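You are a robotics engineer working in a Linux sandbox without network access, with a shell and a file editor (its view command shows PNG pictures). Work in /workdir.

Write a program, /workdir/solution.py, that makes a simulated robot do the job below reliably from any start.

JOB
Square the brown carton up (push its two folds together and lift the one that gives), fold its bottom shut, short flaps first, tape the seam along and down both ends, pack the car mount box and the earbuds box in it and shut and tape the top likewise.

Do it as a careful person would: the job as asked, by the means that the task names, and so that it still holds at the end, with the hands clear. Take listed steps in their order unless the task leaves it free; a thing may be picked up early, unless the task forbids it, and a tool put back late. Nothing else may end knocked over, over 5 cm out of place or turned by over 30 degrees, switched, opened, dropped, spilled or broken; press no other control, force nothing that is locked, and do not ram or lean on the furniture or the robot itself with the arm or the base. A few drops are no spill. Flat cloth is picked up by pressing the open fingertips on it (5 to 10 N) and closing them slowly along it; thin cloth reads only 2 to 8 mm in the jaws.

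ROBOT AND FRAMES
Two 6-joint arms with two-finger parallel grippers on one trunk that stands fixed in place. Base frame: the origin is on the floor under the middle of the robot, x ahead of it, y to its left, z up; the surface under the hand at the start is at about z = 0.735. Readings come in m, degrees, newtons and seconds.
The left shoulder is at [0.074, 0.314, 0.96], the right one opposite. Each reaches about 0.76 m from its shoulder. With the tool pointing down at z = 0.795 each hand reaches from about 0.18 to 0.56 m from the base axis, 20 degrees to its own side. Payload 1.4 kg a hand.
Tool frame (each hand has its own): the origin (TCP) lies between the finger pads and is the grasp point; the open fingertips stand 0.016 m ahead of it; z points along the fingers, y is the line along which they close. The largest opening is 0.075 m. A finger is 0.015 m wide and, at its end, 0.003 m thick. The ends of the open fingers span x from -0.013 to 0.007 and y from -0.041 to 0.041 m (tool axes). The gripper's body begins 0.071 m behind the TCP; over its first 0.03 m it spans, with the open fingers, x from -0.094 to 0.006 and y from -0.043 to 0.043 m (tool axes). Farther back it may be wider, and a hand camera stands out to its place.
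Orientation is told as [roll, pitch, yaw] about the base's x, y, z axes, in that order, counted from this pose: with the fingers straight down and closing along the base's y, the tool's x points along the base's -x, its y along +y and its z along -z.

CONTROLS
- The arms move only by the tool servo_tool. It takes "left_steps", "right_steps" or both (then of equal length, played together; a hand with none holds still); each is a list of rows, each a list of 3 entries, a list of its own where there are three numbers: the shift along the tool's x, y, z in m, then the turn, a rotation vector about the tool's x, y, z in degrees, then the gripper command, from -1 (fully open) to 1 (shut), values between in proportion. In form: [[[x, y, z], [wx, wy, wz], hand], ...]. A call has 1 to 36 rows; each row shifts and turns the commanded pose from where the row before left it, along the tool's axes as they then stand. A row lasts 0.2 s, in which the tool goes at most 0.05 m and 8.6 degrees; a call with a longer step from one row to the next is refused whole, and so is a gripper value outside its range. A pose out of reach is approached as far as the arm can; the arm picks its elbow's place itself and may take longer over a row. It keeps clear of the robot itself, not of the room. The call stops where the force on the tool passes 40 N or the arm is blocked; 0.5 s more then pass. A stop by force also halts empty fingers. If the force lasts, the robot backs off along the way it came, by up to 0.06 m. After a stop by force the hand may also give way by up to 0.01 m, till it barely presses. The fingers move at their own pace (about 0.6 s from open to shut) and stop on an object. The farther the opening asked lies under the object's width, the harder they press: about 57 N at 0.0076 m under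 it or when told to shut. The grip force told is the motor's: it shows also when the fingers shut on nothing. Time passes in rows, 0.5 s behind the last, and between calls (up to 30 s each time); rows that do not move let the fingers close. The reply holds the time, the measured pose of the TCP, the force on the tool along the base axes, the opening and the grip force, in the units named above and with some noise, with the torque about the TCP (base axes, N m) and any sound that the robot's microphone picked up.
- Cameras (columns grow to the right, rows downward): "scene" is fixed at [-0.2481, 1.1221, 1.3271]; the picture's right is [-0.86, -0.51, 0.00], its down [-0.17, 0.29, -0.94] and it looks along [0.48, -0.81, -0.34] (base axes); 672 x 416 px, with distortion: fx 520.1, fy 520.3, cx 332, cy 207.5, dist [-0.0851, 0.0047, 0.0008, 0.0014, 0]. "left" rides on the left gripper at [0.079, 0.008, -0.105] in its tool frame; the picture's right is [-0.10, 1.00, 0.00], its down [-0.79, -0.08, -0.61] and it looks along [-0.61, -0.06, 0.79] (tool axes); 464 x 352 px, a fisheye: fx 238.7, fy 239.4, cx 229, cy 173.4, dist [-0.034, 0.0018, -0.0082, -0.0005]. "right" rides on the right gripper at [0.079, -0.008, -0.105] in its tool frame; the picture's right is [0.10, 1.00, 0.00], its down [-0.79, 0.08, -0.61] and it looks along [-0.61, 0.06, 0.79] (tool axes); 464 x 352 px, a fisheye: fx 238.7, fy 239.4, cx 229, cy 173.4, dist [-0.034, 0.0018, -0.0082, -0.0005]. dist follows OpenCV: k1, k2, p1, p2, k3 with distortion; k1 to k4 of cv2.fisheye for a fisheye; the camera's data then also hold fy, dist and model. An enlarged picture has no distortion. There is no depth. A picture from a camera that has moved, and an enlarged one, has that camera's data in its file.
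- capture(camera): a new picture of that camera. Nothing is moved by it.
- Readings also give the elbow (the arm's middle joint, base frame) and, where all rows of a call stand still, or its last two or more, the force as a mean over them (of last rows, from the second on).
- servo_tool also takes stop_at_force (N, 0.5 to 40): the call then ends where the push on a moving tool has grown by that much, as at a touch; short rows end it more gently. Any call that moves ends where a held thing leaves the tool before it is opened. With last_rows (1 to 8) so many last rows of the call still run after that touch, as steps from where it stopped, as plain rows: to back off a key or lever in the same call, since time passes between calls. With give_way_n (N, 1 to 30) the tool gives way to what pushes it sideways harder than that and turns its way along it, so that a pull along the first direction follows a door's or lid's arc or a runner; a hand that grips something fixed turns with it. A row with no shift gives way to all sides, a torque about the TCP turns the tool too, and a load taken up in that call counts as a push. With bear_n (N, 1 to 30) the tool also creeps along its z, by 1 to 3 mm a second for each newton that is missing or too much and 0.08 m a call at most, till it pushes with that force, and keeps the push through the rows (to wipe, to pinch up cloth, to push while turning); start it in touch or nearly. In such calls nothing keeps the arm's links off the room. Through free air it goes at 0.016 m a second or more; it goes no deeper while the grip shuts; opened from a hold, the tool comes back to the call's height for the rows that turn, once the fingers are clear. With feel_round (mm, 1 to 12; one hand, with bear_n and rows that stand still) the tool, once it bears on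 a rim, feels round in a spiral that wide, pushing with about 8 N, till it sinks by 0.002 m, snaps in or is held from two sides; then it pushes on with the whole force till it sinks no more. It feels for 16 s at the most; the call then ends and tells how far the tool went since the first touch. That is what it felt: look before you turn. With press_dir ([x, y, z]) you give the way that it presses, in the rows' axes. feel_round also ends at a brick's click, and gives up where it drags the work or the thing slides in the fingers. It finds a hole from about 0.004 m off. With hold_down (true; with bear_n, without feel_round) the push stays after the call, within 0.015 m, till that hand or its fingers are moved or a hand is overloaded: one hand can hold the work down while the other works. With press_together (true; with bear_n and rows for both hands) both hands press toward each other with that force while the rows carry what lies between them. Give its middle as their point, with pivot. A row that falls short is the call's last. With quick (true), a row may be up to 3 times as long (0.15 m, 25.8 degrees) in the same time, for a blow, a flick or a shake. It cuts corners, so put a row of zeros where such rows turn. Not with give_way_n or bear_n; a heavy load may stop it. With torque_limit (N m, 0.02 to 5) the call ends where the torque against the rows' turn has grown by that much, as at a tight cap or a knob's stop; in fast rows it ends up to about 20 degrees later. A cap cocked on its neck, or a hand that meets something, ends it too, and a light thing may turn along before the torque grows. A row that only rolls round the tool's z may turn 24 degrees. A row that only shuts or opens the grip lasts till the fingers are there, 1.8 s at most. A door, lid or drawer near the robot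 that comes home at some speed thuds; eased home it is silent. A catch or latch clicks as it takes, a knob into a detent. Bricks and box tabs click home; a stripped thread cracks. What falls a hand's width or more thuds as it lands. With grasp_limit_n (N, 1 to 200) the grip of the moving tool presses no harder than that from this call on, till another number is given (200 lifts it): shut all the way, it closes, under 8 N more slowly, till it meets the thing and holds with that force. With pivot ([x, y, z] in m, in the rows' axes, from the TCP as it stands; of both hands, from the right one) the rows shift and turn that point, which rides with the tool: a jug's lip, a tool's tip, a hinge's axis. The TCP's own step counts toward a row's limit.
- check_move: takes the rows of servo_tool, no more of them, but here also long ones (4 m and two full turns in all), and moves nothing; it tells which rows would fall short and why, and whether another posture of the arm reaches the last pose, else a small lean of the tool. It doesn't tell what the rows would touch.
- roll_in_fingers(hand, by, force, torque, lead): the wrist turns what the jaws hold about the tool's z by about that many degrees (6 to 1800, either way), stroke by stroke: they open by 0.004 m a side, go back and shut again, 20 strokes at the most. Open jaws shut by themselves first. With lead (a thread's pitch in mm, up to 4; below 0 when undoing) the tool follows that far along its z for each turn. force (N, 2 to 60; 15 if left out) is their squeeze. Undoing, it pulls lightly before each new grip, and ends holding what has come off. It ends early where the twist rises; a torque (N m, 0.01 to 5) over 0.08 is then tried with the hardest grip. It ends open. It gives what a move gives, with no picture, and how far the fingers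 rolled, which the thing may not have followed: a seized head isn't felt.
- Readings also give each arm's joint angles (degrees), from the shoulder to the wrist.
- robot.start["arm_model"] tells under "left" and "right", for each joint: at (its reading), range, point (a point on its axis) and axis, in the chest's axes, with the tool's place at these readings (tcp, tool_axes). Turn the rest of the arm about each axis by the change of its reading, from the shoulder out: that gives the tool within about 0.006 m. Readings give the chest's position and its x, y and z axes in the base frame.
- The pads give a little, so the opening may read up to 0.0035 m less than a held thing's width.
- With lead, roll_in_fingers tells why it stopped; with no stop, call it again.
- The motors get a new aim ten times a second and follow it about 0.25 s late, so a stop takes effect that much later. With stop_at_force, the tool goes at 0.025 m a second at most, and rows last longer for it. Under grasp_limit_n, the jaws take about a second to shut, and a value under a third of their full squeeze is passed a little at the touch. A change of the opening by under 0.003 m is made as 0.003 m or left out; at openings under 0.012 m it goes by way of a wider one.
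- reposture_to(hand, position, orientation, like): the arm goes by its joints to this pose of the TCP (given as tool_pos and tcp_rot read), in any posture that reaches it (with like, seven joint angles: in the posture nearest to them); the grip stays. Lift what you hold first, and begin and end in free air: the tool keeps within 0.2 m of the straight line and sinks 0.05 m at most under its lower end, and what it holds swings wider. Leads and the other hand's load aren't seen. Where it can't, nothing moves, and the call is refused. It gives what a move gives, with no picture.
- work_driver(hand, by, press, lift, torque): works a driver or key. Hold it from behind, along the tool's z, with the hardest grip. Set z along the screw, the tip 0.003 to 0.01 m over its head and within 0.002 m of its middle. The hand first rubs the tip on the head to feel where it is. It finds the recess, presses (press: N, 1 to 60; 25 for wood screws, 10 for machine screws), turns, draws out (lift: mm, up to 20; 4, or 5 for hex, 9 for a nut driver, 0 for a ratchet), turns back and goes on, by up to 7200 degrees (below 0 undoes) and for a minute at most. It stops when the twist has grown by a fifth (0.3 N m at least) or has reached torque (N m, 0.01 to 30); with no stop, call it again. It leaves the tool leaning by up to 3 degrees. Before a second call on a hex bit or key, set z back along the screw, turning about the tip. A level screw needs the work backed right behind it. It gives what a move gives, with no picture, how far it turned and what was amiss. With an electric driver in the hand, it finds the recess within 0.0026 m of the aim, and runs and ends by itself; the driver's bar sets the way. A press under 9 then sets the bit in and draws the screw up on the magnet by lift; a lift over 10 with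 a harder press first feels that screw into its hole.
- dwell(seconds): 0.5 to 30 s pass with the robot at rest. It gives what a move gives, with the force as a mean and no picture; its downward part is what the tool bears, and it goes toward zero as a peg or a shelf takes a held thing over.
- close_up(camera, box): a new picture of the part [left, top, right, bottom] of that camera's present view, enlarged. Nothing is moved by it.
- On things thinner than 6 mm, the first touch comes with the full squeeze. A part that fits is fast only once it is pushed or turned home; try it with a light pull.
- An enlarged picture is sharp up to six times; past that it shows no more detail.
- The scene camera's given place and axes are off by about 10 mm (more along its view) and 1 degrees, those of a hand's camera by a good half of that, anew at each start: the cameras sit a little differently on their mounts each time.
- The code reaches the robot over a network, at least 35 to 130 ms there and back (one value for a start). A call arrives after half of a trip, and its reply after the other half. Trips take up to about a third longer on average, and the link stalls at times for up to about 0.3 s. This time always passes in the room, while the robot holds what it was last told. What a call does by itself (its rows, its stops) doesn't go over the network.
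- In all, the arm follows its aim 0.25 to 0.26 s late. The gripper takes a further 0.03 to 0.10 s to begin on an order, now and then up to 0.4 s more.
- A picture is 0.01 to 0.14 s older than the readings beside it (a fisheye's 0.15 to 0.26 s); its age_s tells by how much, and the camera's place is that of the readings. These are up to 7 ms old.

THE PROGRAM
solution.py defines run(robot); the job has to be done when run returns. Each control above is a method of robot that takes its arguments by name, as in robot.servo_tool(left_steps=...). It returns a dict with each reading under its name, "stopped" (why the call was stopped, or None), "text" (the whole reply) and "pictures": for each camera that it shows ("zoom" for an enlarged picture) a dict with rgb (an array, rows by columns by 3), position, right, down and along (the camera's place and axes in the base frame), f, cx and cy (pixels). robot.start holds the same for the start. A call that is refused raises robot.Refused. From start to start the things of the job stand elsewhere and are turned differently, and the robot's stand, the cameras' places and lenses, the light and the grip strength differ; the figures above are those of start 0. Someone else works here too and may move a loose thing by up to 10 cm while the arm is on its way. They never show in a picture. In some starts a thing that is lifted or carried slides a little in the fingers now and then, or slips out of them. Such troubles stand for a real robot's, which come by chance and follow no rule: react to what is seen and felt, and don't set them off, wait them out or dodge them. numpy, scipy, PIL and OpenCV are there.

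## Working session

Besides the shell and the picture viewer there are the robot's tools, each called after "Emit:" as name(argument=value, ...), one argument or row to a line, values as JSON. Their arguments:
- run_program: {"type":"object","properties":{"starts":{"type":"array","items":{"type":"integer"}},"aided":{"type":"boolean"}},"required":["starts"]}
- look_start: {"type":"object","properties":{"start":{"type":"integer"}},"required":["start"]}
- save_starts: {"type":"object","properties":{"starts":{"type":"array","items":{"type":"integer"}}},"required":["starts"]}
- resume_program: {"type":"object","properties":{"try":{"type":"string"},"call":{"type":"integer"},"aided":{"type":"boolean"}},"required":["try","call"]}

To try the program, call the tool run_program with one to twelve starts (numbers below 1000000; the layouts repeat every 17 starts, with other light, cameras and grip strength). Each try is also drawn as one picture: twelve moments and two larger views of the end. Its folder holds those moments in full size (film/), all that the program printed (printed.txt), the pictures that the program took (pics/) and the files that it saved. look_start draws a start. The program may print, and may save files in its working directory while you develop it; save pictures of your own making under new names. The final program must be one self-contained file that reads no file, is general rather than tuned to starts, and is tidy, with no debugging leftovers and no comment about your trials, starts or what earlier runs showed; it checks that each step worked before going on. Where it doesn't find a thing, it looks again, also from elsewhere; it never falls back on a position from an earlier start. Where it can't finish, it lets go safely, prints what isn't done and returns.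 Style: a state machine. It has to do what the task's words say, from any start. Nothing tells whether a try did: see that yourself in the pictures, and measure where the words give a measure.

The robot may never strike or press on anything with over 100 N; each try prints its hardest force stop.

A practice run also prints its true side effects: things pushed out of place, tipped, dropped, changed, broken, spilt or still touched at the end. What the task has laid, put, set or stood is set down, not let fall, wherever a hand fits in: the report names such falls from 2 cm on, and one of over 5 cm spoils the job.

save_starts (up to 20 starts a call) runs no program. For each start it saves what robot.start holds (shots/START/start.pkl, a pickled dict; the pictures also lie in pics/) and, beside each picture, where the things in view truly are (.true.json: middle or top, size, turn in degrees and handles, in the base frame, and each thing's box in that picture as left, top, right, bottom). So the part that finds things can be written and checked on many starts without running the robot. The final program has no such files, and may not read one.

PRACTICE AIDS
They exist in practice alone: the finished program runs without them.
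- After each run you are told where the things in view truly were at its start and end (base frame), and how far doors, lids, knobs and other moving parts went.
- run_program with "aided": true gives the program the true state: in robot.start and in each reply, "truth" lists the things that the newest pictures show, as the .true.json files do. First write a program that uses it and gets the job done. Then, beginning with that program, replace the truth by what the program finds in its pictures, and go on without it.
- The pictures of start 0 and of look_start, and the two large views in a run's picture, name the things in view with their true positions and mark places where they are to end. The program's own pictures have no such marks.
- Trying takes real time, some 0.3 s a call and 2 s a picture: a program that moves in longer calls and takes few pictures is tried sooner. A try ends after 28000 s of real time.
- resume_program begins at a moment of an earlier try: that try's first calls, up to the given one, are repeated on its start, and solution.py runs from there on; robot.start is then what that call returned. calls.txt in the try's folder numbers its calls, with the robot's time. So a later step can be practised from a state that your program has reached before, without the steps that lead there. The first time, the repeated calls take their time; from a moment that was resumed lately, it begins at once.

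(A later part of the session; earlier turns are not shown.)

```bash
cd /workdir; cat p/00_base.py p/10_arm.py
```

```text
"""Squares a flat carton up, tapes its bottom, packs two boxes in it and tapes its top."""
import itertools
from collections import namedtuple

import cv2
import numpy as np
from scipy import ndimage, optimize
from scipy.spatial.transform import Rotation


# ---------------------------------------------------------------- geometry (m, degrees)

def vec(*values):
    return np.array(values, float)


X, Y, UP, ZERO = vec(1, 0, 0), vec(0, 1, 0), vec(0, 0, 1), vec(0, 0, 0)
TOOL_DOWN = np.diag([-1.0, 1.0, -1.0])


def sin(angle):
    return np.sin(np.radians(angle))


def cos(angle):
    return np.cos(np.radians(angle))


def atan2(y, x):
    return np.degrees(np.arctan2(y, x))


def wrap(angle, period=360):
    return (angle + period / 2) % period - period / 2


def norm(v):
    return float(np.linalg.norm(v))


def unit(v):
    return np.asarray(v, float) / norm(v)


def cross(a, b):
    return vec(a[1] * b[2] - a[2] * b[1], a[2] * b[0] - a[0] * b[2], a[0] * b[1] - a[1] * b[0])


def level(v):
    return v * vec(1, 1, 0)


def heading(angle):
    return vec(cos(angle), sin(angle), 0)


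def turn(rotvec):
    return cv2.Rodrigues(np.radians(np.asarray(rotvec, float)))[0]


def rotvec(R):
    return np.degrees(Rotation.from_matrix(R).as_rotvec())


def rpy(roll, pitch, yaw):
    return turn(UP * yaw) @ turn(Y * pitch) @ turn(X * roll) @ TOOL_DOWN


def angles(R):
    return Rotation.from_matrix(R @ TOOL_DOWN).as_euler('xyz', degrees=True)


def frame(z, x=None, y=None):
    """Axes with the given z, and x or y as near as can be to the one given."""
    z = unit(z)
    x = unit(x - z * (x @ z)) if y is None else unit(cross(y, z))
    return np.stack([x, cross(z, x), z], 1)


# ---------------------------------------------------------------- the arms

JOINT_LOW, JOINT_HIGH = vec(-148, -88, 24, -88, 2, -118), vec(173, 118, 175, 88, 178, 118)
STIFFNESS = vec(80, 80, 80, 10, 10, 10)          # N m / rad
DEAD_BAND = vec(.25, .55, .6, .55, .53, .4)     # degrees of command that friction swallows
LOAD_FRICTION = 0.05                             # and this share of the load's deflection
DROOP = vec(0, .28, .05, -.1, 0, 0)
TIP = vec(0, 0, .016)
OPEN, SHUT = -1.0, 1.0

# A place for the point `at` of the tool, which pushes on the world with `push` when it is there.
Goal = namedtuple('Goal', 'p R grip push at', defaults=(None, ZERO, TIP))


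class Trouble(Exception):
    """A step did not come out as it should."""


def gap(width):
    """The gripper command for an opening."""
    return float(np.clip(1 - 2 * width / .075, OPEN, SHUT))


class Arm:
    """One soft arm. It plans in true joint angles and adds what load, push and friction take."""

    def __init__(self, name, reply):
        self.name = name
        self.side = 1.0 if name == 'left' else -1.0
        self.shoulder = vec(.06, .3 * self.side, .96)
        self.offset = np.zeros(6)       # true joint angles less those read
        self.trim = np.zeros(6)
        self.lag = np.zeros(6)
        self.weight, self.weight_at = 0.0, ZERO
        self.grip = OPEN
        self.read(reply)
        self.resync()

    def chain(self, q):
        """The TCP's pose, and a point on each joint's axis and that axis."""
        links = ((-self.side * UP, 0, vec(.02, 0, 0)), (Y, 0, vec(0, 0, .264)),
                 (Y, -90, vec(.245, 0, .06)), (Y, -90, vec(0, 0, -.074)),
                 (self.side * X, -90, ZERO), (self.side * UP, 0, vec(-.044, 0, -.1663)))
        p, R, points, axes = self.shoulder, np.eye(3), [], []
        for angle, (axis, zero, link) in zip(q, links):
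            points.append(p)
            axes.append(R @ axis)
            R = R @ turn(axis * (angle + zero))
            p = p + R @ link
        return p, R @ TOOL_DOWN, np.array(points), np.array(axes)

    def fk(self, q):
        return self.chain(q)[:2]

    def ik(self, p, R):
        """Joint angles for a pose of the TCP, and the degrees left to the nearest limit."""
        wrist = p + R @ vec(-.044, 0, -.1663) - self.shoulder
        azimuth = atan2(wrist[1], wrist[0])
        local = turn(-UP * azimuth) @ R
        pitch = atan2(-local[0, 2], -local[2, 2])
        roll = np.degrees(np.arcsin(np.clip(local[1, 2], -1, 1)))
        rest = (turn(Y * pitch) @ turn(X * roll)).T @ local @ TOOL_DOWN
        out, up = np.hypot(*wrist[:2]) - .02 + .074 * sin(pitch), wrist[2] + .074 * cos(pitch)
        upper, fore = .264, np.hypot(.245, .06)
        stretch = (out ** 2 + up ** 2 - upper ** 2 - fore ** 2) / (2 * upper * fore)
        bend = np.degrees(np.arccos(np.clip(stretch, -1, 1)))
        q2 = atan2(out, up) - atan2(fore * sin(bend), upper + fore * cos(bend))
        q3 = bend + atan2(.06, .245)
        q = vec(-self.side * azimuth, q2, q3, wrap(pitch + 180 - q2 - q3), 90 + self.side * roll,
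                self.side * atan2(rest[1, 0], rest[0, 0]))
        elbow = bend - 12 if stretch < 1 else -12 - 100 * (stretch - 1)
        return q, min((q - JOINT_LOW).min(), (JOINT_HIGH - q).min(), elbow)

    def joints(self, goal):
        return self.ik(goal.p - goal.R @ goal.at, goal.R)[0]

    def deflection(self, q, force, at):
        """Degrees by which each joint's command must lead for the point `at` to exert a force."""
        p, R, points, axes = self.chain(q)
        return np.degrees(np.cross(axes, p + R @ at - points) @ force / STIFFNESS)

    def read(self, reply):
        self.read_pose = np.array(reply[self.name + '_tool_pos']), rpy(*reply[self.name + '_tcp_rot'])
        self.read_joints = self.ik(*self.read_pose)[0]
        self.opening = reply[self.name + '_opening']
        self.force = np.array(reply[self.name + '_wrist_force'])

    def pose(self, at=TIP):
        """Where the point `at` of the tool has got to, and the tool's axes."""
        p, R = self.fk(self.read_joints + self.offset)
        return p + R @ at, R

    def resync(self):
        """After a stop the robot's commanded pose is the measured one."""
        self.command = self.read_pose
        self.q = self.read_joints + self.offset
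        self.lead = np.zeros(6)

    def row(self, q, lead, grip):
        """The servo row to the joint angles q, with `lead` more for a push."""
        self.lag = np.clip(self.lag + (q + lead - self.q - self.lead) / .4, -1, 1)
        self.q, self.lead, self.grip = q, lead, grip
        bent = lead + self.deflection(q, UP * self.weight, self.weight_at)
        aim = q - self.offset - DROOP + self.trim + bent
        band = DEAD_BAND + LOAD_FRICTION * abs(bent)
        band[1] += .9 * max(0, sin(q[1]))
        aim += self.lag * band
        p, R = self.fk(np.clip(aim, JOINT_LOW + 1.5, JOINT_HIGH - 1.5))
        p0, R0 = self.command
        shift, spin = R0.T @ (p - p0), rotvec(R0.T @ R)
        share = 1 / max(1, norm(shift) / .049, norm(spin) / 8.4)
        self.command = p0 + R0 @ shift * share, R0 @ turn(spin * share)
        return [(shift * share).tolist(), (spin * share).tolist(), float(grip)]

    def leg(self, q0, goal, shares, by_joints):
        """Joint angles along a straight line to the goal, in space or in the joints."""
        if by_joints:
            q1 = self.joints(goal)
            return [q0 + (q1 - q0) * s for s in shares]
        p, R = self.fk(q0)
        p, spin = p + R @ goal.at, rotvec(R.T @ goal.R)
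        return [self.joints(goal._replace(p=p + (goal.p - p) * s, R=R @ turn(spin * s)))
                for s in shares]

    def duration(self, q0, lead0, goal, by_joints, speed):
        """Rows that a leg takes at a speed in m/s."""
        poses = [self.fk(q) for q in self.leg(q0, goal, np.linspace(0, 1, 5), by_joints)]
        far = sum(norm(b[0] + b[1] @ goal.at - a[0] - a[1] @ goal.at) for a, b in zip(poses, poses[1:]))
        tcp = sum(norm(b[0] - a[0]) for a, b in zip(poses, poses[1:]))
        spin = sum(norm(rotvec(a[1].T @ b[1])) for a, b in zip(poses, poses[1:]))
        lead = self.deflection(self.joints(goal), goal.push, goal.at)
        return int(np.ceil(max(1, far / speed / .2, tcp / .04, spin / min(7.5, 3 + speed * 40),
                               abs(lead - lead0).max() / 3.5)))


class Body:
    """Both arms, moved together through lists of goals."""

    def __init__(self, robot):
        self.robot = robot
        self.left, self.right = self.arms = Arm('left', robot.start), Arm('right', robot.start)
        self.time, self.sounds = 0.0, ''

    def note(self, reply):
        self.time = reply.get('time_s', self.time)
        self.sounds += str(reply.get('heard', ''))
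        for arm in self.arms:
            if arm.name + '_tool_pos' in reply:
                arm.read(reply)
        return reply

    def play(self, plans, **options):
        """Runs (joints, lead, grip) points; returns False if the robot stopped short."""
        for first in range(0, len(next(iter(plans.values()))), 36):
            rows = {arm.name + '_steps': [arm.row(*point) for point in plan[first:first + 36]]
                    for arm, plan in plans.items()}
            reply = self.note(self.robot.servo_tool(**rows, **options))
            short = [arm for arm in plans if reply['stopped'] or f'\n{arm.name} hand' in '\n' + reply['text']]
            for arm in short:
                arm.resync()
            if short:
                return False
        return True

    def anchor(self, arm):
        """In free air: makes the robot's commanded pose the one that is on record here."""
        p, R = arm.command
        q = arm.ik(p, R)[0]
        self.note(self.robot.reposture_to(hand=arm.name, position=p.tolist(), orientation=angles(R).tolist(),
                                          like=np.insert(q, 2, 0).tolist()))

    def move(self, routes, speed=.15, by_joints=False, **options):
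        """routes: for each arm a goal or a list of them; the arms pass their goals in step."""
        routes = {arm: [route] if isinstance(route, Goal) else route for arm, route in routes.items()}
        plans = {arm: [(arm.q, arm.lead, arm.grip)] for arm in routes}
        for k in range(max(map(len, routes.values()))):
            goals = {arm: route[min(k, len(route) - 1)] for arm, route in routes.items()}
            count = max(arm.duration(*plans[arm][-1][:2], goal, by_joints, speed)
                        for arm, goal in goals.items())
            shares = np.arange(1, count + 1) / count
            for arm, goal in goals.items():
                q0, lead0, grip = plans[arm][-1]
                path = arm.leg(q0, goal, shares, by_joints)
                lead = arm.deflection(path[-1], goal.push, goal.at)
                grip = grip if goal.grip is None else goal.grip
                plans[arm] += [(q, lead0 + (lead - lead0) * s, grip) for q, s in zip(path, shares)]
        return self.play({arm: plan[1:] for arm, plan in plans.items()}, **options)

    def settle(self, *arms):
        """In free air: takes out what is left between the planned and the reached angles."""
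        for arm in arms:
            error = arm.q - arm.read_joints - arm.offset
            arm.trim = np.clip(arm.trim + .7 * error, -4, 4)
        self.play({arm: [(arm.q, arm.lead, arm.grip)] for arm in arms})

    def grip(self, arm, grip, rows=4, **options):
        self.play({arm: [(arm.q, arm.lead, grip)] * rows}, **options)

    def wait(self, seconds):
        self.note(self.robot.dwell(seconds=seconds))
```

```bash
cd /workdir; cat p/20_see.py p/dev.py mk.sh
```

```text
# ---------------------------------------------------------------- models of things

BOARD_TOP = .741
LENGTH, WIDTH, HEIGHT, FLAP, CARD = .22, .15, .101, .076, .0036
WALLS = 'front', 'right', 'back', 'left'

# A thing is a list of blocks; `axes` holds a block's axes as columns, `half` its half sizes.
Block = namedtuple('Block', 'centre axes half colour')

# Shares of red and of blue in each colour, in light in which the board is grey.
COLOURS = {'card': (.45, .21), 'purple': (.39, .39), 'yellow': (.51, .12), 'red': (.62, .19),
           'tape': (.55, .12), 'board': (1 / 3, 1 / 3), 'table': (1 / 3, 1 / 3)}


def board_blocks(x, y, yaw):
    return [Block(vec(x, y, BOARD_TOP - .003), turn(UP * yaw), vec(.23, .49, .003), 'board')]


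def carton_blocks(centre, axes, shear=90.0, near=(0, 0, 0, 0), far=(0, 0, 0, 0)):
    """Walls and flaps. The axes run along the long walls, from the far opening to the near one,
    and across; near and far are the flaps' folds at the two openings, a long flap first."""
    along, mouth, across = axes.T
    side = WIDTH * (along * cos(shear) + across * sin(shear))
    corners = [centre + along * LENGTH * a + side * b for a, b in ((-.5, -.5), (.5, -.5), (.5, .5), (-.5, .5))]
    blocks = []
    for k in range(4):
        a, b = corners[k], corners[(k + 1) % 4]
        run, half = unit(b - a), norm(b - a) / 2
        out = cross(mouth, run)
        middle, hinge = (a + b + out * CARD) / 2, HEIGHT / 2 - .004 * (k % 2)
        blocks.append(Block(middle, np.stack([run, mouth, out], 1), vec(half, hinge, CARD / 2), 'card'))
        for end, fold in ((mouth, near[k]), (-mouth, far[k])):
            way = end * cos(fold) - out * sin(fold)
            blocks.append(Block(middle + end * hinge + way * FLAP / 2, np.stack([run, way, cross(run, way)], 1),
                                vec(half - .003, FLAP / 2, CARD / 2), 'card'))
    return blocks


def flat_blocks(x, y, yaw):
    return carton_blocks(vec(x, y, BOARD_TOP + .0062), turn(UP * yaw), 2.0)


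def stacked(blocks):
    return [np.array(part) for part in list(zip(*blocks))[:3]]


def first_hit(blocks, eye, rays):
    """For each ray the block that it meets first (-1: none), that block's face and the distance."""
    centres, axes, halves = stacked(blocks)
    start = np.einsum('bi,bij->bj', eye - centres, axes)
    ways = np.einsum('ni,bij->nbj', rays, axes) + 1e-12
    one, two = (-halves - start) / ways, (halves - start) / ways
    entries = np.minimum(one, two)
    entry = entries.max(2)
    entry[(entry > np.maximum(one, two).min(2)) | (entry < 0)] = np.inf
    rows, block = np.arange(len(rays)), entry.argmin(1)
    face, depth = entries[rows, block].argmax(1), entry[rows, block]
    return np.where(np.isfinite(depth), block, -1), axes[block, :, face], depth


def edge_points(blocks, spacing):
    """Points on the blocks' edges: the block, the place in its half sizes and the edge's axis."""
    owners, places, runs = [], [], []
    for index, block in enumerate(blocks):
        for axis in range(3):
            count = int(2 * block.half[axis] / (spacing * (2 if block.colour == 'board' else 1)))
            for signs in itertools.product((-1, 1), repeat=2) if count > 1 else ():
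                place = np.tile(np.insert(vec(*signs), axis, 0), (count, 1))
                place[:, axis] = (np.arange(count) + .5) / count * 2 - 1
                places.append(place)
                owners += [index] * count
                runs += [axis] * count
    return np.array(owners), np.concatenate(places), np.array(runs)


def placed(blocks, owners, places):
    centres, axes, halves = stacked(blocks)
    return centres[owners] + np.einsum('nij,nj->ni', axes[owners], places * halves[owners])


# ---------------------------------------------------------------- pictures

class View:
    """A picture, its lens and the camera's pose: `eye`, and `axes` (right, down, along)."""

    def __init__(self, picture):
        self.lens = picture
        self.eye = np.array(picture['position'])
        self.axes = frame(picture['along'], x=np.array(picture['right']))
        self.rgb = cv2.GaussianBlur(picture['rgb'].astype(np.float32), (0, 0), .7) + 4
        self.hidden = np.zeros(self.rgb.shape[:2], np.uint8)
        self.balance(np.ones(3))

    def balance(self, grey):
        rgb = self.rgb / (grey / grey.mean()).astype(np.float32)
        total = rgb.sum(2)
        self.features = np.dstack([rgb[..., 0] / total, rgb[..., 2] / total, np.log(total)])

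    def project(self, points, pose=None):
        eye, axes = pose or (self.eye, self.axes)
        x, y, z = ((np.atleast_2d(points) - eye) @ axes).T
        lens, k = self.lens, self.lens.get('dist')
        if lens.get('model') == 'fisheye':
            radius = np.hypot(x, y) + 1e-12
            angle = np.minimum(np.arctan2(radius, z), 1.3)
            scale = angle * np.polyval([*k[::-1], 1], angle ** 2) / radius
            x, y = x * scale, y * scale
        else:
            x, y = np.clip(x / np.maximum(z, 1e-3), -1.2, 1.2), np.clip(y / np.maximum(z, 1e-3), -1.2, 1.2)
            if k is not None:
                r2 = x * x + y * y
                scale = 1 + r2 * (k[0] + r2 * (k[1] + r2 * k[4]))
                x, y = (x * scale + 2 * k[2] * x * y + k[3] * (r2 + 2 * x * x),
                        y * scale + k[2] * (r2 + 2 * y * y) + 2 * k[3] * x * y)
        return np.stack([lens['cx'] + lens['f'] * x, lens['cy'] + lens.get('fy', lens['f']) * y], 1)

    def hide(self, points, margin=4):
        """Marks the outline of a part of the robot as not to be trusted."""
        points = points[(points - self.eye) @ self.axes[:, 2] > .01]
        if len(points) > 2:
            hull = cv2.convexHull(self.project(points).round().astype(np.int32))
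            cv2.fillConvexPoly(self.hidden, hull, 1)
            cv2.polylines(self.hidden, [hull], True, 1, 2 * margin)

    def sample(self, pixels):
        """The features at these pixels, and whether they can be trusted."""
        x, y = np.float32(pixels[..., 0]), np.float32(pixels[..., 1])
        hidden = cv2.remap(self.hidden, x, y, cv2.INTER_NEAREST, borderValue=1)
        return cv2.remap(self.features, x, y, cv2.INTER_LINEAR, borderMode=cv2.BORDER_REPLICATE), hidden == 0

    def edges(self, blocks, reach, spacing=.008, inner=True):
        """Looks up to `reach` pixels across each visible edge of the blocks for it in the picture."""
        owners, places, runs = edge_points(blocks, spacing)
        points = placed(blocks, owners, places)
        rays = points - self.eye
        depth = np.linalg.norm(rays, axis=1)
        aside = np.cross(rays, stacked(blocks)[1][owners, :, runs])
        aside *= (.8 * depth / self.lens['f'] / (np.linalg.norm(aside, axis=1) + 1e-9))[:, None]
        a, face_a, depth_a = first_hit(blocks, self.eye, rays - aside)
        b, face_b, depth_b = first_hit(blocks, self.eye, rays + aside)
        names = np.array([block.colour for block in blocks] + ['table'])
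        tints = np.array([COLOURS[name] for name in names])
        change = tints[b] - tints[a]
        contrast = np.linalg.norm(change, axis=1)
        rim = (names[a] == 'board') * 1.0 * (b < 0) - (names[b] == 'board') * 1.0 * (a < 0)
        crease = inner & (names[a] == 'card') & (names[b] == 'card') & (abs((face_a * face_b).sum(1)) < .8)
        own = ((a == owners) & (abs(depth_a - 1) < .03)) | ((b == owners) & (abs(depth_b - 1) < .03))
        front = np.minimum(depth_a, depth_b) > .97
        keep = own & front & ((contrast > .03) | (rim != 0) | crease) & (rays @ self.axes[:, 2] > .25 * depth)
        if not keep.any():
            return None
        weights = np.c_[change / (contrast[:, None] ** 2 + 1e-9), rim / .4 + crease / .5][keep]
        points, runs = points[keep], stacked(blocks)[1][owners, :, runs][keep]
        pixels = self.project(points)
        normals = (self.project(points + runs * 1e-3) - pixels) @ [[0, 1], [-1, 0]]
        normals *= np.sign(((self.project(points + aside[keep]) - pixels) * normals).sum(1))[:, None]
        normals /= np.linalg.norm(normals, axis=1)[:, None] + 1e-12
        steps = np.arange(-reach - 2, reach + 3)
        features, trusted = self.sample(pixels[:, None] + normals[:, None] * steps[:, None])
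        profile = np.einsum('nsk,nk->ns', features, weights)
        rise = profile[:, 3:] + profile[:, 2:-1] - profile[:, 1:-2] - profile[:, :-3]
        rise = np.where(crease[keep, None], abs(rise), rise) / 1.4
        rise *= trusted[:, 3:] & trusted[:, :-3]
        middle = steps[1:-2] + .5
        best = (np.minimum(rise, 1 + rise / 20) * (1 - .4 * (middle / (reach + 1)) ** 2))[:, 1:-1].argmax(1) + 1
        rows = np.arange(len(best))
        low, top, high = rise[rows, best - 1], rise[rows, best], rise[rows, best + 1]
        shift = middle[best] + np.clip((high - low) / (2 * np.maximum(2 * top - low - high, 1e-6)), -1, 1)
        seen = trusted[:, reach + 2]
        return Edges(owners[keep][seen], places[keep][seen], normals[seen],
                     (pixels + normals * shift[:, None])[seen], np.clip(top * 2.5 - .4, 0, 1)[seen], shift[seen])


Edges = namedtuple('Edges', 'owners places normals found strength shift')


def fit(views, build, poses, guess, spread, reaches, **options):
    """The numbers x for which the blocks build(x), seen from poses(x), lie best on the views' edges.
    `spread` tells how far off each number of the guess may be. Also gives the last edges found."""
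    guess, spread = np.array(guess, float), np.array(spread, float)
    x = guess.copy()
    for reach in reaches:
        blocks, found = build(x), []
        for view, pose in zip(views, poses(x)):
            view.eye, view.axes = pose
            found.append(view.edges(blocks, reach, **options))

        def misses(x):
            blocks = build(x)
            return np.concatenate([[]] + [
                ((view.project(placed(blocks, e.owners, e.places), pose) - e.found) * e.normals).sum(1)
                for view, pose, e in zip(views, poses(x), found) if e])

        strength = np.concatenate([[]] + [e.strength for e in found if e])
        miss = misses(x)
        slopes = np.array([misses(x + step) - miss for step in np.diag(spread / 100)]).T * 100
        step = np.zeros(len(x))
        for scale in np.geomspace(max(reach / 1.5, .8), max(reach / 8, .6), 6):
            weight = strength / (1 + ((miss + slopes @ step) / scale) ** 2) ** 2 / (3 * max(reach / 3, 1)) ** 2
            step = -np.linalg.solve(slopes.T * weight @ slopes + np.eye(len(x)),
                                    slopes.T * weight @ miss + (x - guess) / spread)
        x += step * spread
    return x, found


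def nudged(pose, change):
    """A camera's pose, shifted and turned about its own axes."""
    return pose[0] + pose[1] @ change[:3], pose[1] @ turn(change[3:])




# ---------------------------------------------------------------- DEV ONLY
import pickle, base64, time as _time
np.set_printoptions(precision=3, suppress=True, linewidth=220)
TRUTH = {}
def to_rpy(R): return Rotation.from_matrix(R @ TOOL_DOWN).as_euler('xyz', degrees=True)
_note = Body.note
def _dev_note(self, reply):
    _note(self, reply); self.last = reply
    if 'truth' in reply:
        self.fresh = {t['name'].replace('brown carton ', ''): t for t in reply['truth'] or []}; TRUTH.update(self.fresh)
    if reply.get('heard'): print('HEARD', self.time, reply['heard'])
    if reply.get('stopped'): print('STOPPED', self.time, reply['stopped'])
    odd = [l for l in reply['text'].split('\n') if not l.startswith(('left_', 'right_', 'time_s', 'chest', 'heard', 'left joints allow', 'right joints allow', 'truth', 'stops so far', 'stopped'))]
    if odd and 'pictures' not in reply or odd and not reply['pictures']: print('TEXT', self.time, odd)
    return reply
Body.note = _dev_note
_joints = Arm.joints
_warned = set()
def _dev_joints(self, goal):
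    q, m = self.ik(goal.p - goal.R @ goal.at, goal.R)
    key = (self.name, *np.round(goal.p / .04))
    if m < 2 and key not in _warned: _warned.add(key); print('!! reach', self.name, goal.p, to_rpy(goal.R).round(), q.round(), round(m, 1))
    return q
Arm.joints = _dev_joints
_play = Body.play
def _dev_play(self, plans, **o):
    ok = _play(self, plans, **o)
    if type(self.robot).__name__ != 'Mock':
        open('state.txt', 'a').write(repr((self.time, {a.name: base64.b64encode(pickle.dumps(a.__dict__)).decode() for a in self.arms})) + '\n')
    return ok
Body.play = _dev_play
def restore(body):
    body.note(body.robot.start)
    for t, d in globals().get('STATES', []):
        if t <= body.time + .01:
            for a in body.arms: a.__dict__.update(pickle.loads(base64.b64decode(d[a.name])))
    for L in globals().get('RESUME', []):
        if all(np.allclose(L[a.name]['tool_pos'], a.read_pose[0], atol=.002) for a in body.arms):
            for a in body.arms: a.command = (np.array(L[a.name]['cmd']), rpy(*L[a.name]['rot'])); a.grip = L[a.name]['g']
    body.note(body.robot.start)
def cap(b, c='scene'): return b.note(b.robot.capture(camera=c))['pictures'][c]
def pin_project(cam, P):
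    P = np.atleast_2d(P) - cam['position']
    x, y, z = P @ cam['right'], P @ cam['down'], P @ cam['along']
    d = cam.get('dist'); fy = cam.get('fy', cam['f'])
    if d is None: a, b = x/z, y/z
    elif cam['model'] == 'fisheye':
        r = np.hypot(x, y) + 1e-12; t = np.arctan2(r, z); t2 = t*t
        k = t*(1+t2*(d[0]+t2*(d[1]+t2*(d[2]+t2*d[3]))))/r; a, b = x*k, y*k
    else:
        x, y = x/z, y/z; r2 = x*x+y*y; k = 1+r2*(d[0]+r2*(d[1]+r2*d[4]))
        a = x*k+2*d[2]*x*y+d[3]*(r2+2*x*x); b = y*k+d[2]*(r2+2*y*y)+2*d[3]*x*y
    return np.stack([cam['cx']+cam['f']*a, cam['cy']+fy*b], -1)
def zoom_at(b, cam, P, half=60):
    c = cap(b, cam); u, v = pin_project(c, P)[0]; H, W = c['rgb'].shape[:2]
    u = np.clip(u, half, W-half); v = np.clip(v, half, H-half)
    return b.note(b.robot.close_up(camera=cam, box=[int(x) for x in (u-half, v-half, u+half, v+half)]))
def true_carton(b):
    """centre, axes (x left->right, y toward top, z front->back), wall angle, flaps"""
    if type(b.robot).__name__ == 'Mock':
        p, R = b.robot.body('carton'); a = b.robot.d.joint('right wall').qpos[0]
        return p + R @ vec(0.075*np.cos(a), 0, 0.075*np.sin(a)), R, np.degrees(a), {}
    if 'brown carton' not in b.fresh or sum('wall' in k or 'flap' in k for k in b.fresh) < 3: cap(b)
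    T = b.fresh
    if 'brown carton' not in T: return None
    a = next((T[k]['now'] if k != 'back wall' else 180-T[k]['now'] for k in ('right wall','left wall','back wall') if k in T), 90)
    d = 0.0765*vec(cos(a), 0, sin(a))
    mid = {'front': -d, 'back': d, 'left': vec(-.112,0,0), 'right': vec(.112,0,0)}
    M, P = [mid['front']], [T['brown carton']['centre']]
    for w, c in mid.items():
        if w+' wall' in T: M.append(c); P.append(T[w+' wall']['centre'])
        for e, sg in (('top', 1), ('bottom', -1)):
            if f'{w} {e} flap' in T: M.append(c + vec(0, sg*(.051 if w in ('front','back') else .047), 0)); P.append(T[f'{w} {e} flap']['pivot'])
    M, P = np.array(M), np.array(P)
    R = Rotation.align_vectors(P-P.mean(0), M-M.mean(0))[0].as_matrix()
    ab = lambda n: ''.join(w[0] for w in n.split()[:2]) if not n.startswith('back') else 'k'+n.split()[1][0]
    return P.mean(0) - R @ M.mean(0), R, a, {ab(n): round(t['now']) for n, t in sorted(T.items()) if 'flap' in n and abs(t['now']) > .9}
def st(b, tag=''):
    c, R, a, f = true_carton(b)
    print(tag, 't=%.0f' % b.time, 'c', c, 'x', R[:,0].round(2), 'top', R[:,1].round(2), 'wall %.0f' % a, f)
    return c, R, a
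def show(b, tag, *arms):
    for a in arms or b.arms:
        p, R = a.pose(); p1, R1 = a.fk(a.q)
        print(tag, 't=%.1f' % b.time, a.name[0], 'tip', p, 'rpy', to_rpy(R).round(), 'err', ((p - p1 - R1 @ TIP)*1000).round(), 'F', a.force, 'o', a.opening, 'q', a.read_joints.round())
#!/bin/bash
# mk.sh "script ..." [run prefix whose saved state is restored]
cd /workdir; cat p/[0-9]*.py p/dev.py > solution.py
if [ -n "$2" ]; then
  f=$(find runs/$2* -name state.txt | head -1); g=$(find runs/$2* -name log.txt | head -1)
  if [ -n "$f" ]; then python3 - $f ${3:-1e9} >> solution.py <<'P'
import sys
L=[eval(l) for l in open(sys.argv[1])]; L=[x for x in L if x[0]<=float(sys.argv[2])+.01]
print('STATES=',repr(L[-1:]))
P
  else (echo "RESUME=["; sed 's/$/,/' $g; echo "]") >> solution.py; fi
fi
cat $1 >> solution.py; python3 -m py_compile solution.py
```

```bash
cd /workdir; for f in e4 e13 e14 e15; do echo "#### $f"; cat src/$f.py; done
```

```text
#### e4
def square(b):
    RL=rpy(-35,0,0); RR=rpy(22,0,0)
    x=0.435; yl,yr=0.102,-0.272
    via(b,left=[(*tip(A(x,yl+.025,.83),RL),1),(*tip(A(x,yl+.025,.76),RL),1)],right=[(*tip(A(x,yr-.025,.83),RR),1),(*tip(A(x,yr-.025,.76),RR),1)])
    via(b,v=.01,left=[(*tip(A(x,yl+.025,.735),RL),1),(*tip(A(x,yl-.015,.735),RL),1),(*tip(A(x,yl-.025,.735),RL),1)],right=[(*tip(A(x,yr-.025,.735),RR),1),(*tip(A(x,yr+.02,.737),RR),1),(*tip(A(x,yr+.05,.78),RR),1)])
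    for k in range(1,9):
        b.go2((*tip(A(x,yl-.025-.006*k,.735),RL),1),(*tip(A(x,yr+.05+.015*k,.78+.008*k),RR),1),v=.008)
        d=np.linalg.norm(b.pose('left')[0]-b.pose('right')[0]); b.show('k%d d=%.3f'%(k,d),['right'])
        if d<0.35: break
    c,R,a=st(b,'popped')
    B=c+R@A(.112-.0765*np.cos(np.radians(a)),0,-.0765*np.sin(np.radians(a)))
    for top in (90,100,115):
        def P(a): t=np.radians(a); return A(x,B[1]-.13*np.cos(t)-.002,.743+.13*np.sin(t))
        RR=rpy(30,-5,0)
        via(b,v=.015,left=[(*tip(A(x,B[1]+.222,.736),rpy(-35-max(0,top-95),0,0)),1)]*2,right=[(*tip(P(top-15),RR),1),(*tip(P(top),RR),1)]); st(b,'push')
        b.go('right',*tip(P(top)+A(0,-.05,0),RR)); c,R,a=st(b,'rel')
        if a>87: break
def flip(b,th0,th1,z1,zc=.90):
    c,R,a=box_pose(b); S=(('left',1),('right',-1))
    g=lambda th:30+max(0,15-th)*1.0
    jgo(b,**{h:(*clamp_pose(c+A(0,0,.05),th0,sg,.18,g(th0)),-1) for h,sg in S})
    via(b,**{h:[(*clamp_pose(c,th0,sg,.14,g(th0)),-1)] for h,sg in S})
    via(b,v=.008,**{h:[(*clamp_pose(c,th0,sg,.088,g(th0)),-1)] for h,sg in S}); b.show('clamp'); st(b,'clamp')
    W={h:[] for h,_ in S}
    for k in np.linspace(0,1,7)[1:]:
        th=th0+(th1-th0)*k; cc=A(.43,0,0)*k+c*(1-k); cc[2]=.741+.127*abs(np.sin(np.radians(th)))+.079*abs(np.cos(np.radians(th)))+.015
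        for h,sg in S: W[h].append((*clamp_pose(cc,th,sg,.088,g(th)),-1))
    via(b,v=.02,w=5,**W); st(b,'turned')
    cc[2]=z1-.012
    via(b,v=.008,**{h:[(*clamp_pose(cc,th,sg,.088,g(th)),-1),(*clamp_pose(cc,th,sg,.14,g(th)),-1)] for h,sg in S}); st(b,'set')
def run(robot):
    b = Bot(robot)
    square(b)
    via(b,left=[(*tip(A(.42,.19,.85),rpy(-35,0,0)),1)],right=[(*tip(A(.42,-.2,.88),rpy(30,0,0)),1)]); st(b)
    flip(b,0,90,.868)
    c,R,a=box_pose(b); S=(('left',1),('right',-1)); u=-R[:,0]; u[2]=0; u=unit(u); up=A(0,0,1)
    def P(sg,a,r=.055):
        t=np.radians(a); ga=np.radians(55-max(0,a-30)*.3)
        Rr=frame(-sg*u*np.sin(ga)-up*np.cos(ga),x=sg*u)
        return (*tip(c+sg*u*(.112-r*np.sin(t)+.004*np.cos(t))+up*(.047+r*np.cos(t)+.004*np.sin(t)),Rr),1)
    jgo(b,**{h:(P(sg,-20)[0]+sg*u*.03,*P(sg,-20)[1:]) for h,sg in S})
    for top in (45,90,130):
        via(b,v=.015,**{h:[P(sg,a) for a in np.arange(-15,top+1,15)]+[P(sg,top)] for h,sg in S}); b.show(); st(b,'push%d'%top)
        via(b,**{h:[P(sg,a) for a in np.arange(top,-20,-30)]+[P(sg,-20)] for h,sg in S}); st(b,'rel')
    robot.dwell(seconds=4); st(b,'later')
#### e13
S=(('left',1),('right',-1)); UP=A(0,0,1)
def shortP(c,R,sg,ang,r=.05,roll=30,pit=-28):
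    u=unit(-R[:,0]*[1,1,0]); n=u*sg
    t=np.radians(ang); H=c+sg*u*.112+UP*.047
    return (*tip(H+n*(-r*np.sin(t)+.004*np.cos(t))+UP*(r*np.cos(t)+.004*np.sin(t)),rv(np.cross(u,UP)*-sg*roll)@rpy(0,pit,0)),1)
def overbend(b,hold):
    c,R,a=box_pose(b); f=c-R@A(.0765*np.cos(np.radians(a)),0,.0765*np.sin(np.radians(a)))
    P=lambda t,d:(*tip(f+R@A(.03+.153*np.cos(np.radians(t)),0,.153*np.sin(np.radians(t))+d),rpy(15,-12,0)),1)
    jgo(b,right=(A(.36,-.22,.99),rpy(0,-30,0),1),left=(A(.35,.40,.98),rpy(0,-10,0),-1))
    via(b,right=[P(a,.04)]); via(b,v=.012,right=[P(a,-.01),P(100,-.012),P(115,-.012),P(135,-.018)]); b.show('',['right']); st(b,'bent')
    b.r.dwell(seconds=hold)
    via(b,v=.008,right=[P(115,0),P(100,.004),P(90,.02),P(90,.06)]); st(b,'rel'); b.r.dwell(seconds=3); st(b,'later')
def flip(b):
    c,R,a=box_pose(b); yaw=np.degrees(np.arctan2(R[1,1],R[0,1]))
    p,Rr=flap_pinch(c,0,-22,30,-1,yaw)
    jgo(b,right=(p-Rr[:,2]*.06+A(0,0,.05),Rr,-1))
    via(b,right=[(p-Rr[:,2]*.06+A(0,0,-.02),Rr,-1)])
    via(b,v=.015,right=[(p+A(0,0,-.012),Rr,-1),(p,Rr,-1)])
    b.go('right',g=1,n=5); st(b,'shut')
    def W(th,foot,ph,dz,g):
        t=np.radians(th); return (*flap_pinch(tipped(foot-.127*np.cos(t)+.0765*np.sin(t),c[1] if th<46 else -.03,th)+UP*dz,th,ph,40,-1,yaw),g)
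    via(b,v=.015,w=4,right=[W(20,.52,-18,0,1),W(45,.43,-15,.01,1),W(50,.35,-15,.012,1)]); st(b,'hang')
    via(b,v=.015,w=4,right=[W(50,.35,-15,-.012,1),W(72,.35,-5,-.01,1)]); st(b,'72')
    b.go('right',g=.45,n=3); st(b,'loose')
    via(b,v=.01,w=4,right=[W(82,.35,5,0,.45),W(92,.35,12,0,.45)]); st(b,'90')
    p,Rr=b.cmd['right']; b.go('right',p-Rr[:,2]*.08+UP*.01); st(b,'clear')
def run(robot):
    b = Bot(robot); st(b,'s0'); overbend(b,20); flip(b)
    c,R,a=box_pose(b)
    P=lambda sg,ang,r=.05: shortP(c,R,sg,ang,r,roll=35-max(0,ang)*.2,pit=-22)
    jgo(b,right=(A(.42,-.2,1.08),rpy(30,-45,0),1),left=(A(.42,.25,1.05),rpy(-30,-40,0),1))
    jgo(b,**{h:(P(sg,-20)[0]+A(0,sg*.02,0),*P(sg,-20)[1:]) for h,sg in S})
    for top in (45,90,125):
        via(b,v=.015,**{h:[P(sg,x) for x in np.arange(-15,top+1,15)]+[P(sg,top)] for h,sg in S}); b.show(); st(b,'push%d'%top)
        if b.truth['left bottom flap']['now']<15: return
        via(b,**{h:[P(sg,x) for x in np.arange(top,-20,-30)]+[P(sg,-20)] for h,sg in S}); c,R,a=st(b,'rel')
    robot.dwell(seconds=4); st(b,'later')
#### e14
S=(('left',1),('right',-1)); UP=A(0,0,1); T2=np.diag([1.,-1,-1])
def lean(u,sg,be,pit=0):
    w=np.cross(u,UP); return rv(u*-pit)@frame(-sg*u*np.sin(np.radians(be))-UP*np.cos(np.radians(be)),x=sg*u)
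def shortP(c,u,sg,ang,r=.045,d=.004,be=25):
    t=np.radians(ang); n=u*sg
    return (*tip(c+n*.112+UP*.047+n*(-r*np.sin(t)+d*np.cos(t))+UP*(r*np.cos(t)+d*np.sin(t)),lean(u,sg,be,8)),1)
def longP(c,u,sg,ang,y,r=.05,d=.006,be=45):
    t=np.radians(ang); n=np.cross(u,UP)*-sg
    return (*tip(c+n*.0765+UP*.051+u*sg*y+n*(-r*np.sin(t)+d*np.cos(t))+UP*(r*np.cos(t)+d*np.sin(t)),lean(u,sg,be,max(5,20-ang*.2) if sg<0 else 0)),1)
def up(P,dz): return (P[0]+UP*dz,*P[1:])
def run(robot):
    b = Bot(robot); c,R,a=st(b,'s0'); u=unit(-R[:,0]*[1,1,0])
    jgo(b,**{h:up(shortP(c,u,sg,10,be=40),.02) for h,sg in S})
    via(b,v=.015,**{h:[shortP(c,u,sg,x,r=r,d=d,be=be) for x,r,d,be in ((45,.045,.004,35),(70,.05,-.005,30),(100,.055,-.012,22),(135,.06,-.025,14),(165,.06,-.035,8))] for h,sg in S}); b.show(); st(b,'push')
    robot.dwell(seconds=10)
    via(b,**{h:[shortP(c,u,sg,150,r=.055,d=0,be=12)] for h,sg in S})
    via(b,**{h:[shortP(c,u,sg,x,d=d,be=be) for x,d,be in ((100,.01,25),(70,.03,30),(50,.08,40))] for h,sg in S}); c,R,a=st(b,'rel'); u=unit(-R[:,0]*[1,1,0])
    if min(t['now'] for t in b.last['truth'] if t['name'] in ('brown carton left bottom flap','brown carton right bottom flap'))<84: return
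    via(b,**{h:[up(longP(c,u,sg,0,.16,d=-.05),.02),longP(c,u,sg,0,.16,d=.04),longP(c,u,sg,0,.01,d=.035)] for h,sg in S}); b.show(); st(b,'beside')
    via(b,v=.012,**{h:[longP(c,u,sg,x,y,d=d) for x,y,d in ((20,.01,.006),(45,.025,0),(70,.045,-.006),(90,.05,-.02))] for h,sg in S}); b.show(); st(b,'long')
    if min(t['now'] for t in b.last['truth'] if t['name'] in ('brown carton front bottom flap','brown carton back bottom flap'))<60: return
    robot.dwell(seconds=10)
    via(b,**{h:[longP(c,u,sg,x,y,d=d) for x,y,d in ((70,.05,.01),(60,.08,.07))] for h,sg in S}); c,R,a=st(b,'rel'); u=unit(-R[:,0]*[1,1,0])
    P=lambda dz:(*tip(c+u*.05+UP*(.053+dz),lean(u,1,40)),-.2)
    jgo(b,right=(A(.36,-.35,1.0),rpy(0,-15,10),-1))
    via(b,v=.015,left=[P(.06),P(-.025)]); b.show('',['left']); st(b,'held')
    c,t=A(.39,-.47,.77),dict(yaw=10)
    Rg=Rz(t['yaw']); p=c+Rg@A(.03,0,0); R=rpy(0,0,t['yaw'])
    via(b,right=[(p+A(0,0,.09),R,-1)])
    via(b,v=.015,right=[(p+A(0,0,-.006),R,-1)])
    b.go('right',g=1,n=5)
    p2=A(.385,-.505,.77); R=rpy(0,-2,62)
    via(b,v=.02,right=[(p+A(0,0,.05),rpy(0,0,t['yaw']),1),(p2+A(0,0,.05),R,1),(p2+A(0,0,0),R,1)])
    b.go('right',g=-1,n=4); b.go('right',p2+A(0,0,.09)); b.cap('right')
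    c,t=gun_pose(b) if type(robot).__name__!='Mock' else (robot.body('gun')[0],dict(yaw=62))
    Rg=Rz(t['yaw']); p=c+Rg@A(.03,0,0); R=rpy(0,0,t['yaw']-180)
    jgo(b,right=(p+A(0,0,.09),R,-1))
    via(b,v=.015,right=[(p+A(0,0,-.006),R,-1)])
    b.go('right',g=1,n=5)
    via(b,v=.02,right=[(p+A(0,0,.24),Ry(-20)@R,1)])
    c,R,a=box_pose(b)
    jgo(b,right=(*gun_tcp(c+A(0,-.18,.05),gun_frame(A(0,1,0),10,0),T=T2),1)); b.show('gun',['right']); st(b,'ready'); print(b.truth.get('red tape gun'))
#### e15
S=(('left',1),('right',-1)); UP=A(0,0,1); T2=np.diag([1.,-1,-1])
def lean(u,sg,be,pit=0):
    w=np.cross(u,UP); return rv(u*-pit)@frame(-sg*u*np.sin(np.radians(be))-UP*np.cos(np.radians(be)),x=sg*u)
def longP(c,u,sg,ang,y,r=.055,d=.005,be=45,M=0):
    t=np.radians(ang); n=np.cross(u,UP)*-sg; m=n*np.cos(t)+UP*np.sin(t)
    p,R=tip(c+n*.0765+UP*.051+u*sg*y+r*(-n*np.sin(t)+UP*np.cos(t))+d*m,lean(u,sg,be,max(5,20-ang*.2) if sg<0 else 0))
    return (*bear('left' if sg>0 else 'right',p,R,-m*M/r),1)
def flaps(b): return {t['name'].replace('brown carton ',''):t['now'] for t in b.last['truth'] if 'now' in t}
def run(robot):
    b = Bot(robot); c,R,a=st(b,'s0'); u=unit(-R[:,0]*[1,1,0])
    def ang(h,sg):
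        p,R=b.pose(h); d=p+R[:,2]*.016-c-UP*.051; n=np.cross(u,UP)*-sg; return np.degrees(np.arctan2(.0765-d@n,d[2]))+4
    for k in range(9):
        x={h:min(90,max(15,ang(h,sg)+15)) for h,sg in S}
        via(b,v=.015,**{h:[longP(c,u,sg,x[h],.045*max(0,x[h]-30)/60,r=.06,M=.62+.03*k)] for h,sg in S}); st(b,'long%d %d'%(x['left'],x['right']),None)
        if min(flaps(b).get(n+" bottom flap",90) for n in ("front","back"))>84: break
    b.show()
    f=flaps(b)
    if min(f.get('front bottom flap',90),f.get('back bottom flap',90))<60: return
    robot.dwell(seconds=10)
    via(b,**{h:[longP(c,u,sg,x,y,d=d) for x,y,d in ((70,.05,.01),(60,.08,.07))] for h,sg in S}); c,R,a=st(b,'rel'); u=unit(-R[:,0]*[1,1,0])
    P=lambda dz,F:(*bear('left',*tip(c+u*.05+UP*(.053+dz),lean(u,1,40)),-UP*F),0.)
    jgo(b,right=(A(.36,-.35,1.0),rpy(0,-15,10),-1))
    via(b,v=.015,left=[P(.07,0),P(.03,4),P(0,15)]); b.show('',['left']); st(b,'held')
    c,t=A(.39,-.47,.77),dict(yaw=10)
    Rg=Rz(t['yaw']); p=c+Rg@A(.03,0,0); R=rpy(0,0,t['yaw'])
    via(b,right=[(p+A(0,0,.09),R,-1)])
    via(b,v=.015,right=[(p+A(0,0,-.006),R,-1)])
    b.go('right',g=1,n=5)
    p2=A(.385,-.505,.77); R=rpy(0,-2,62)
    via(b,v=.02,right=[(p+A(0,0,.05),rpy(0,0,t['yaw']),1),(p2+A(0,0,.05),R,1),(p2+A(0,0,0),R,1)])
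    b.go('right',g=-1,n=4); b.go('right',p2+A(0,0,.09)); b.cap('right')
    c,t=gun_pose(b) if type(robot).__name__!='Mock' else (robot.body('gun')[0],dict(yaw=62))
    Rg=Rz(t['yaw']); p=c+Rg@A(.03,0,0); R=rpy(0,0,t['yaw']-180)
    jgo(b,right=(p+A(0,0,.09),R,-1))
    via(b,v=.015,right=[(p+A(0,0,-.006),R,-1)])
    b.go('right',g=1,n=5)
    via(b,v=.02,right=[(p+A(0,0,.24),Ry(-20)@R,1)])
    c,R,a=box_pose(b)
    jgo(b,right=(*gun_tcp(c+A(0,-.18,.05),gun_frame(A(0,1,0),10,0),T=T2),1)); b.show('gun',['right']); st(b,'ready'); print(b.truth.get('red tape gun'))
```

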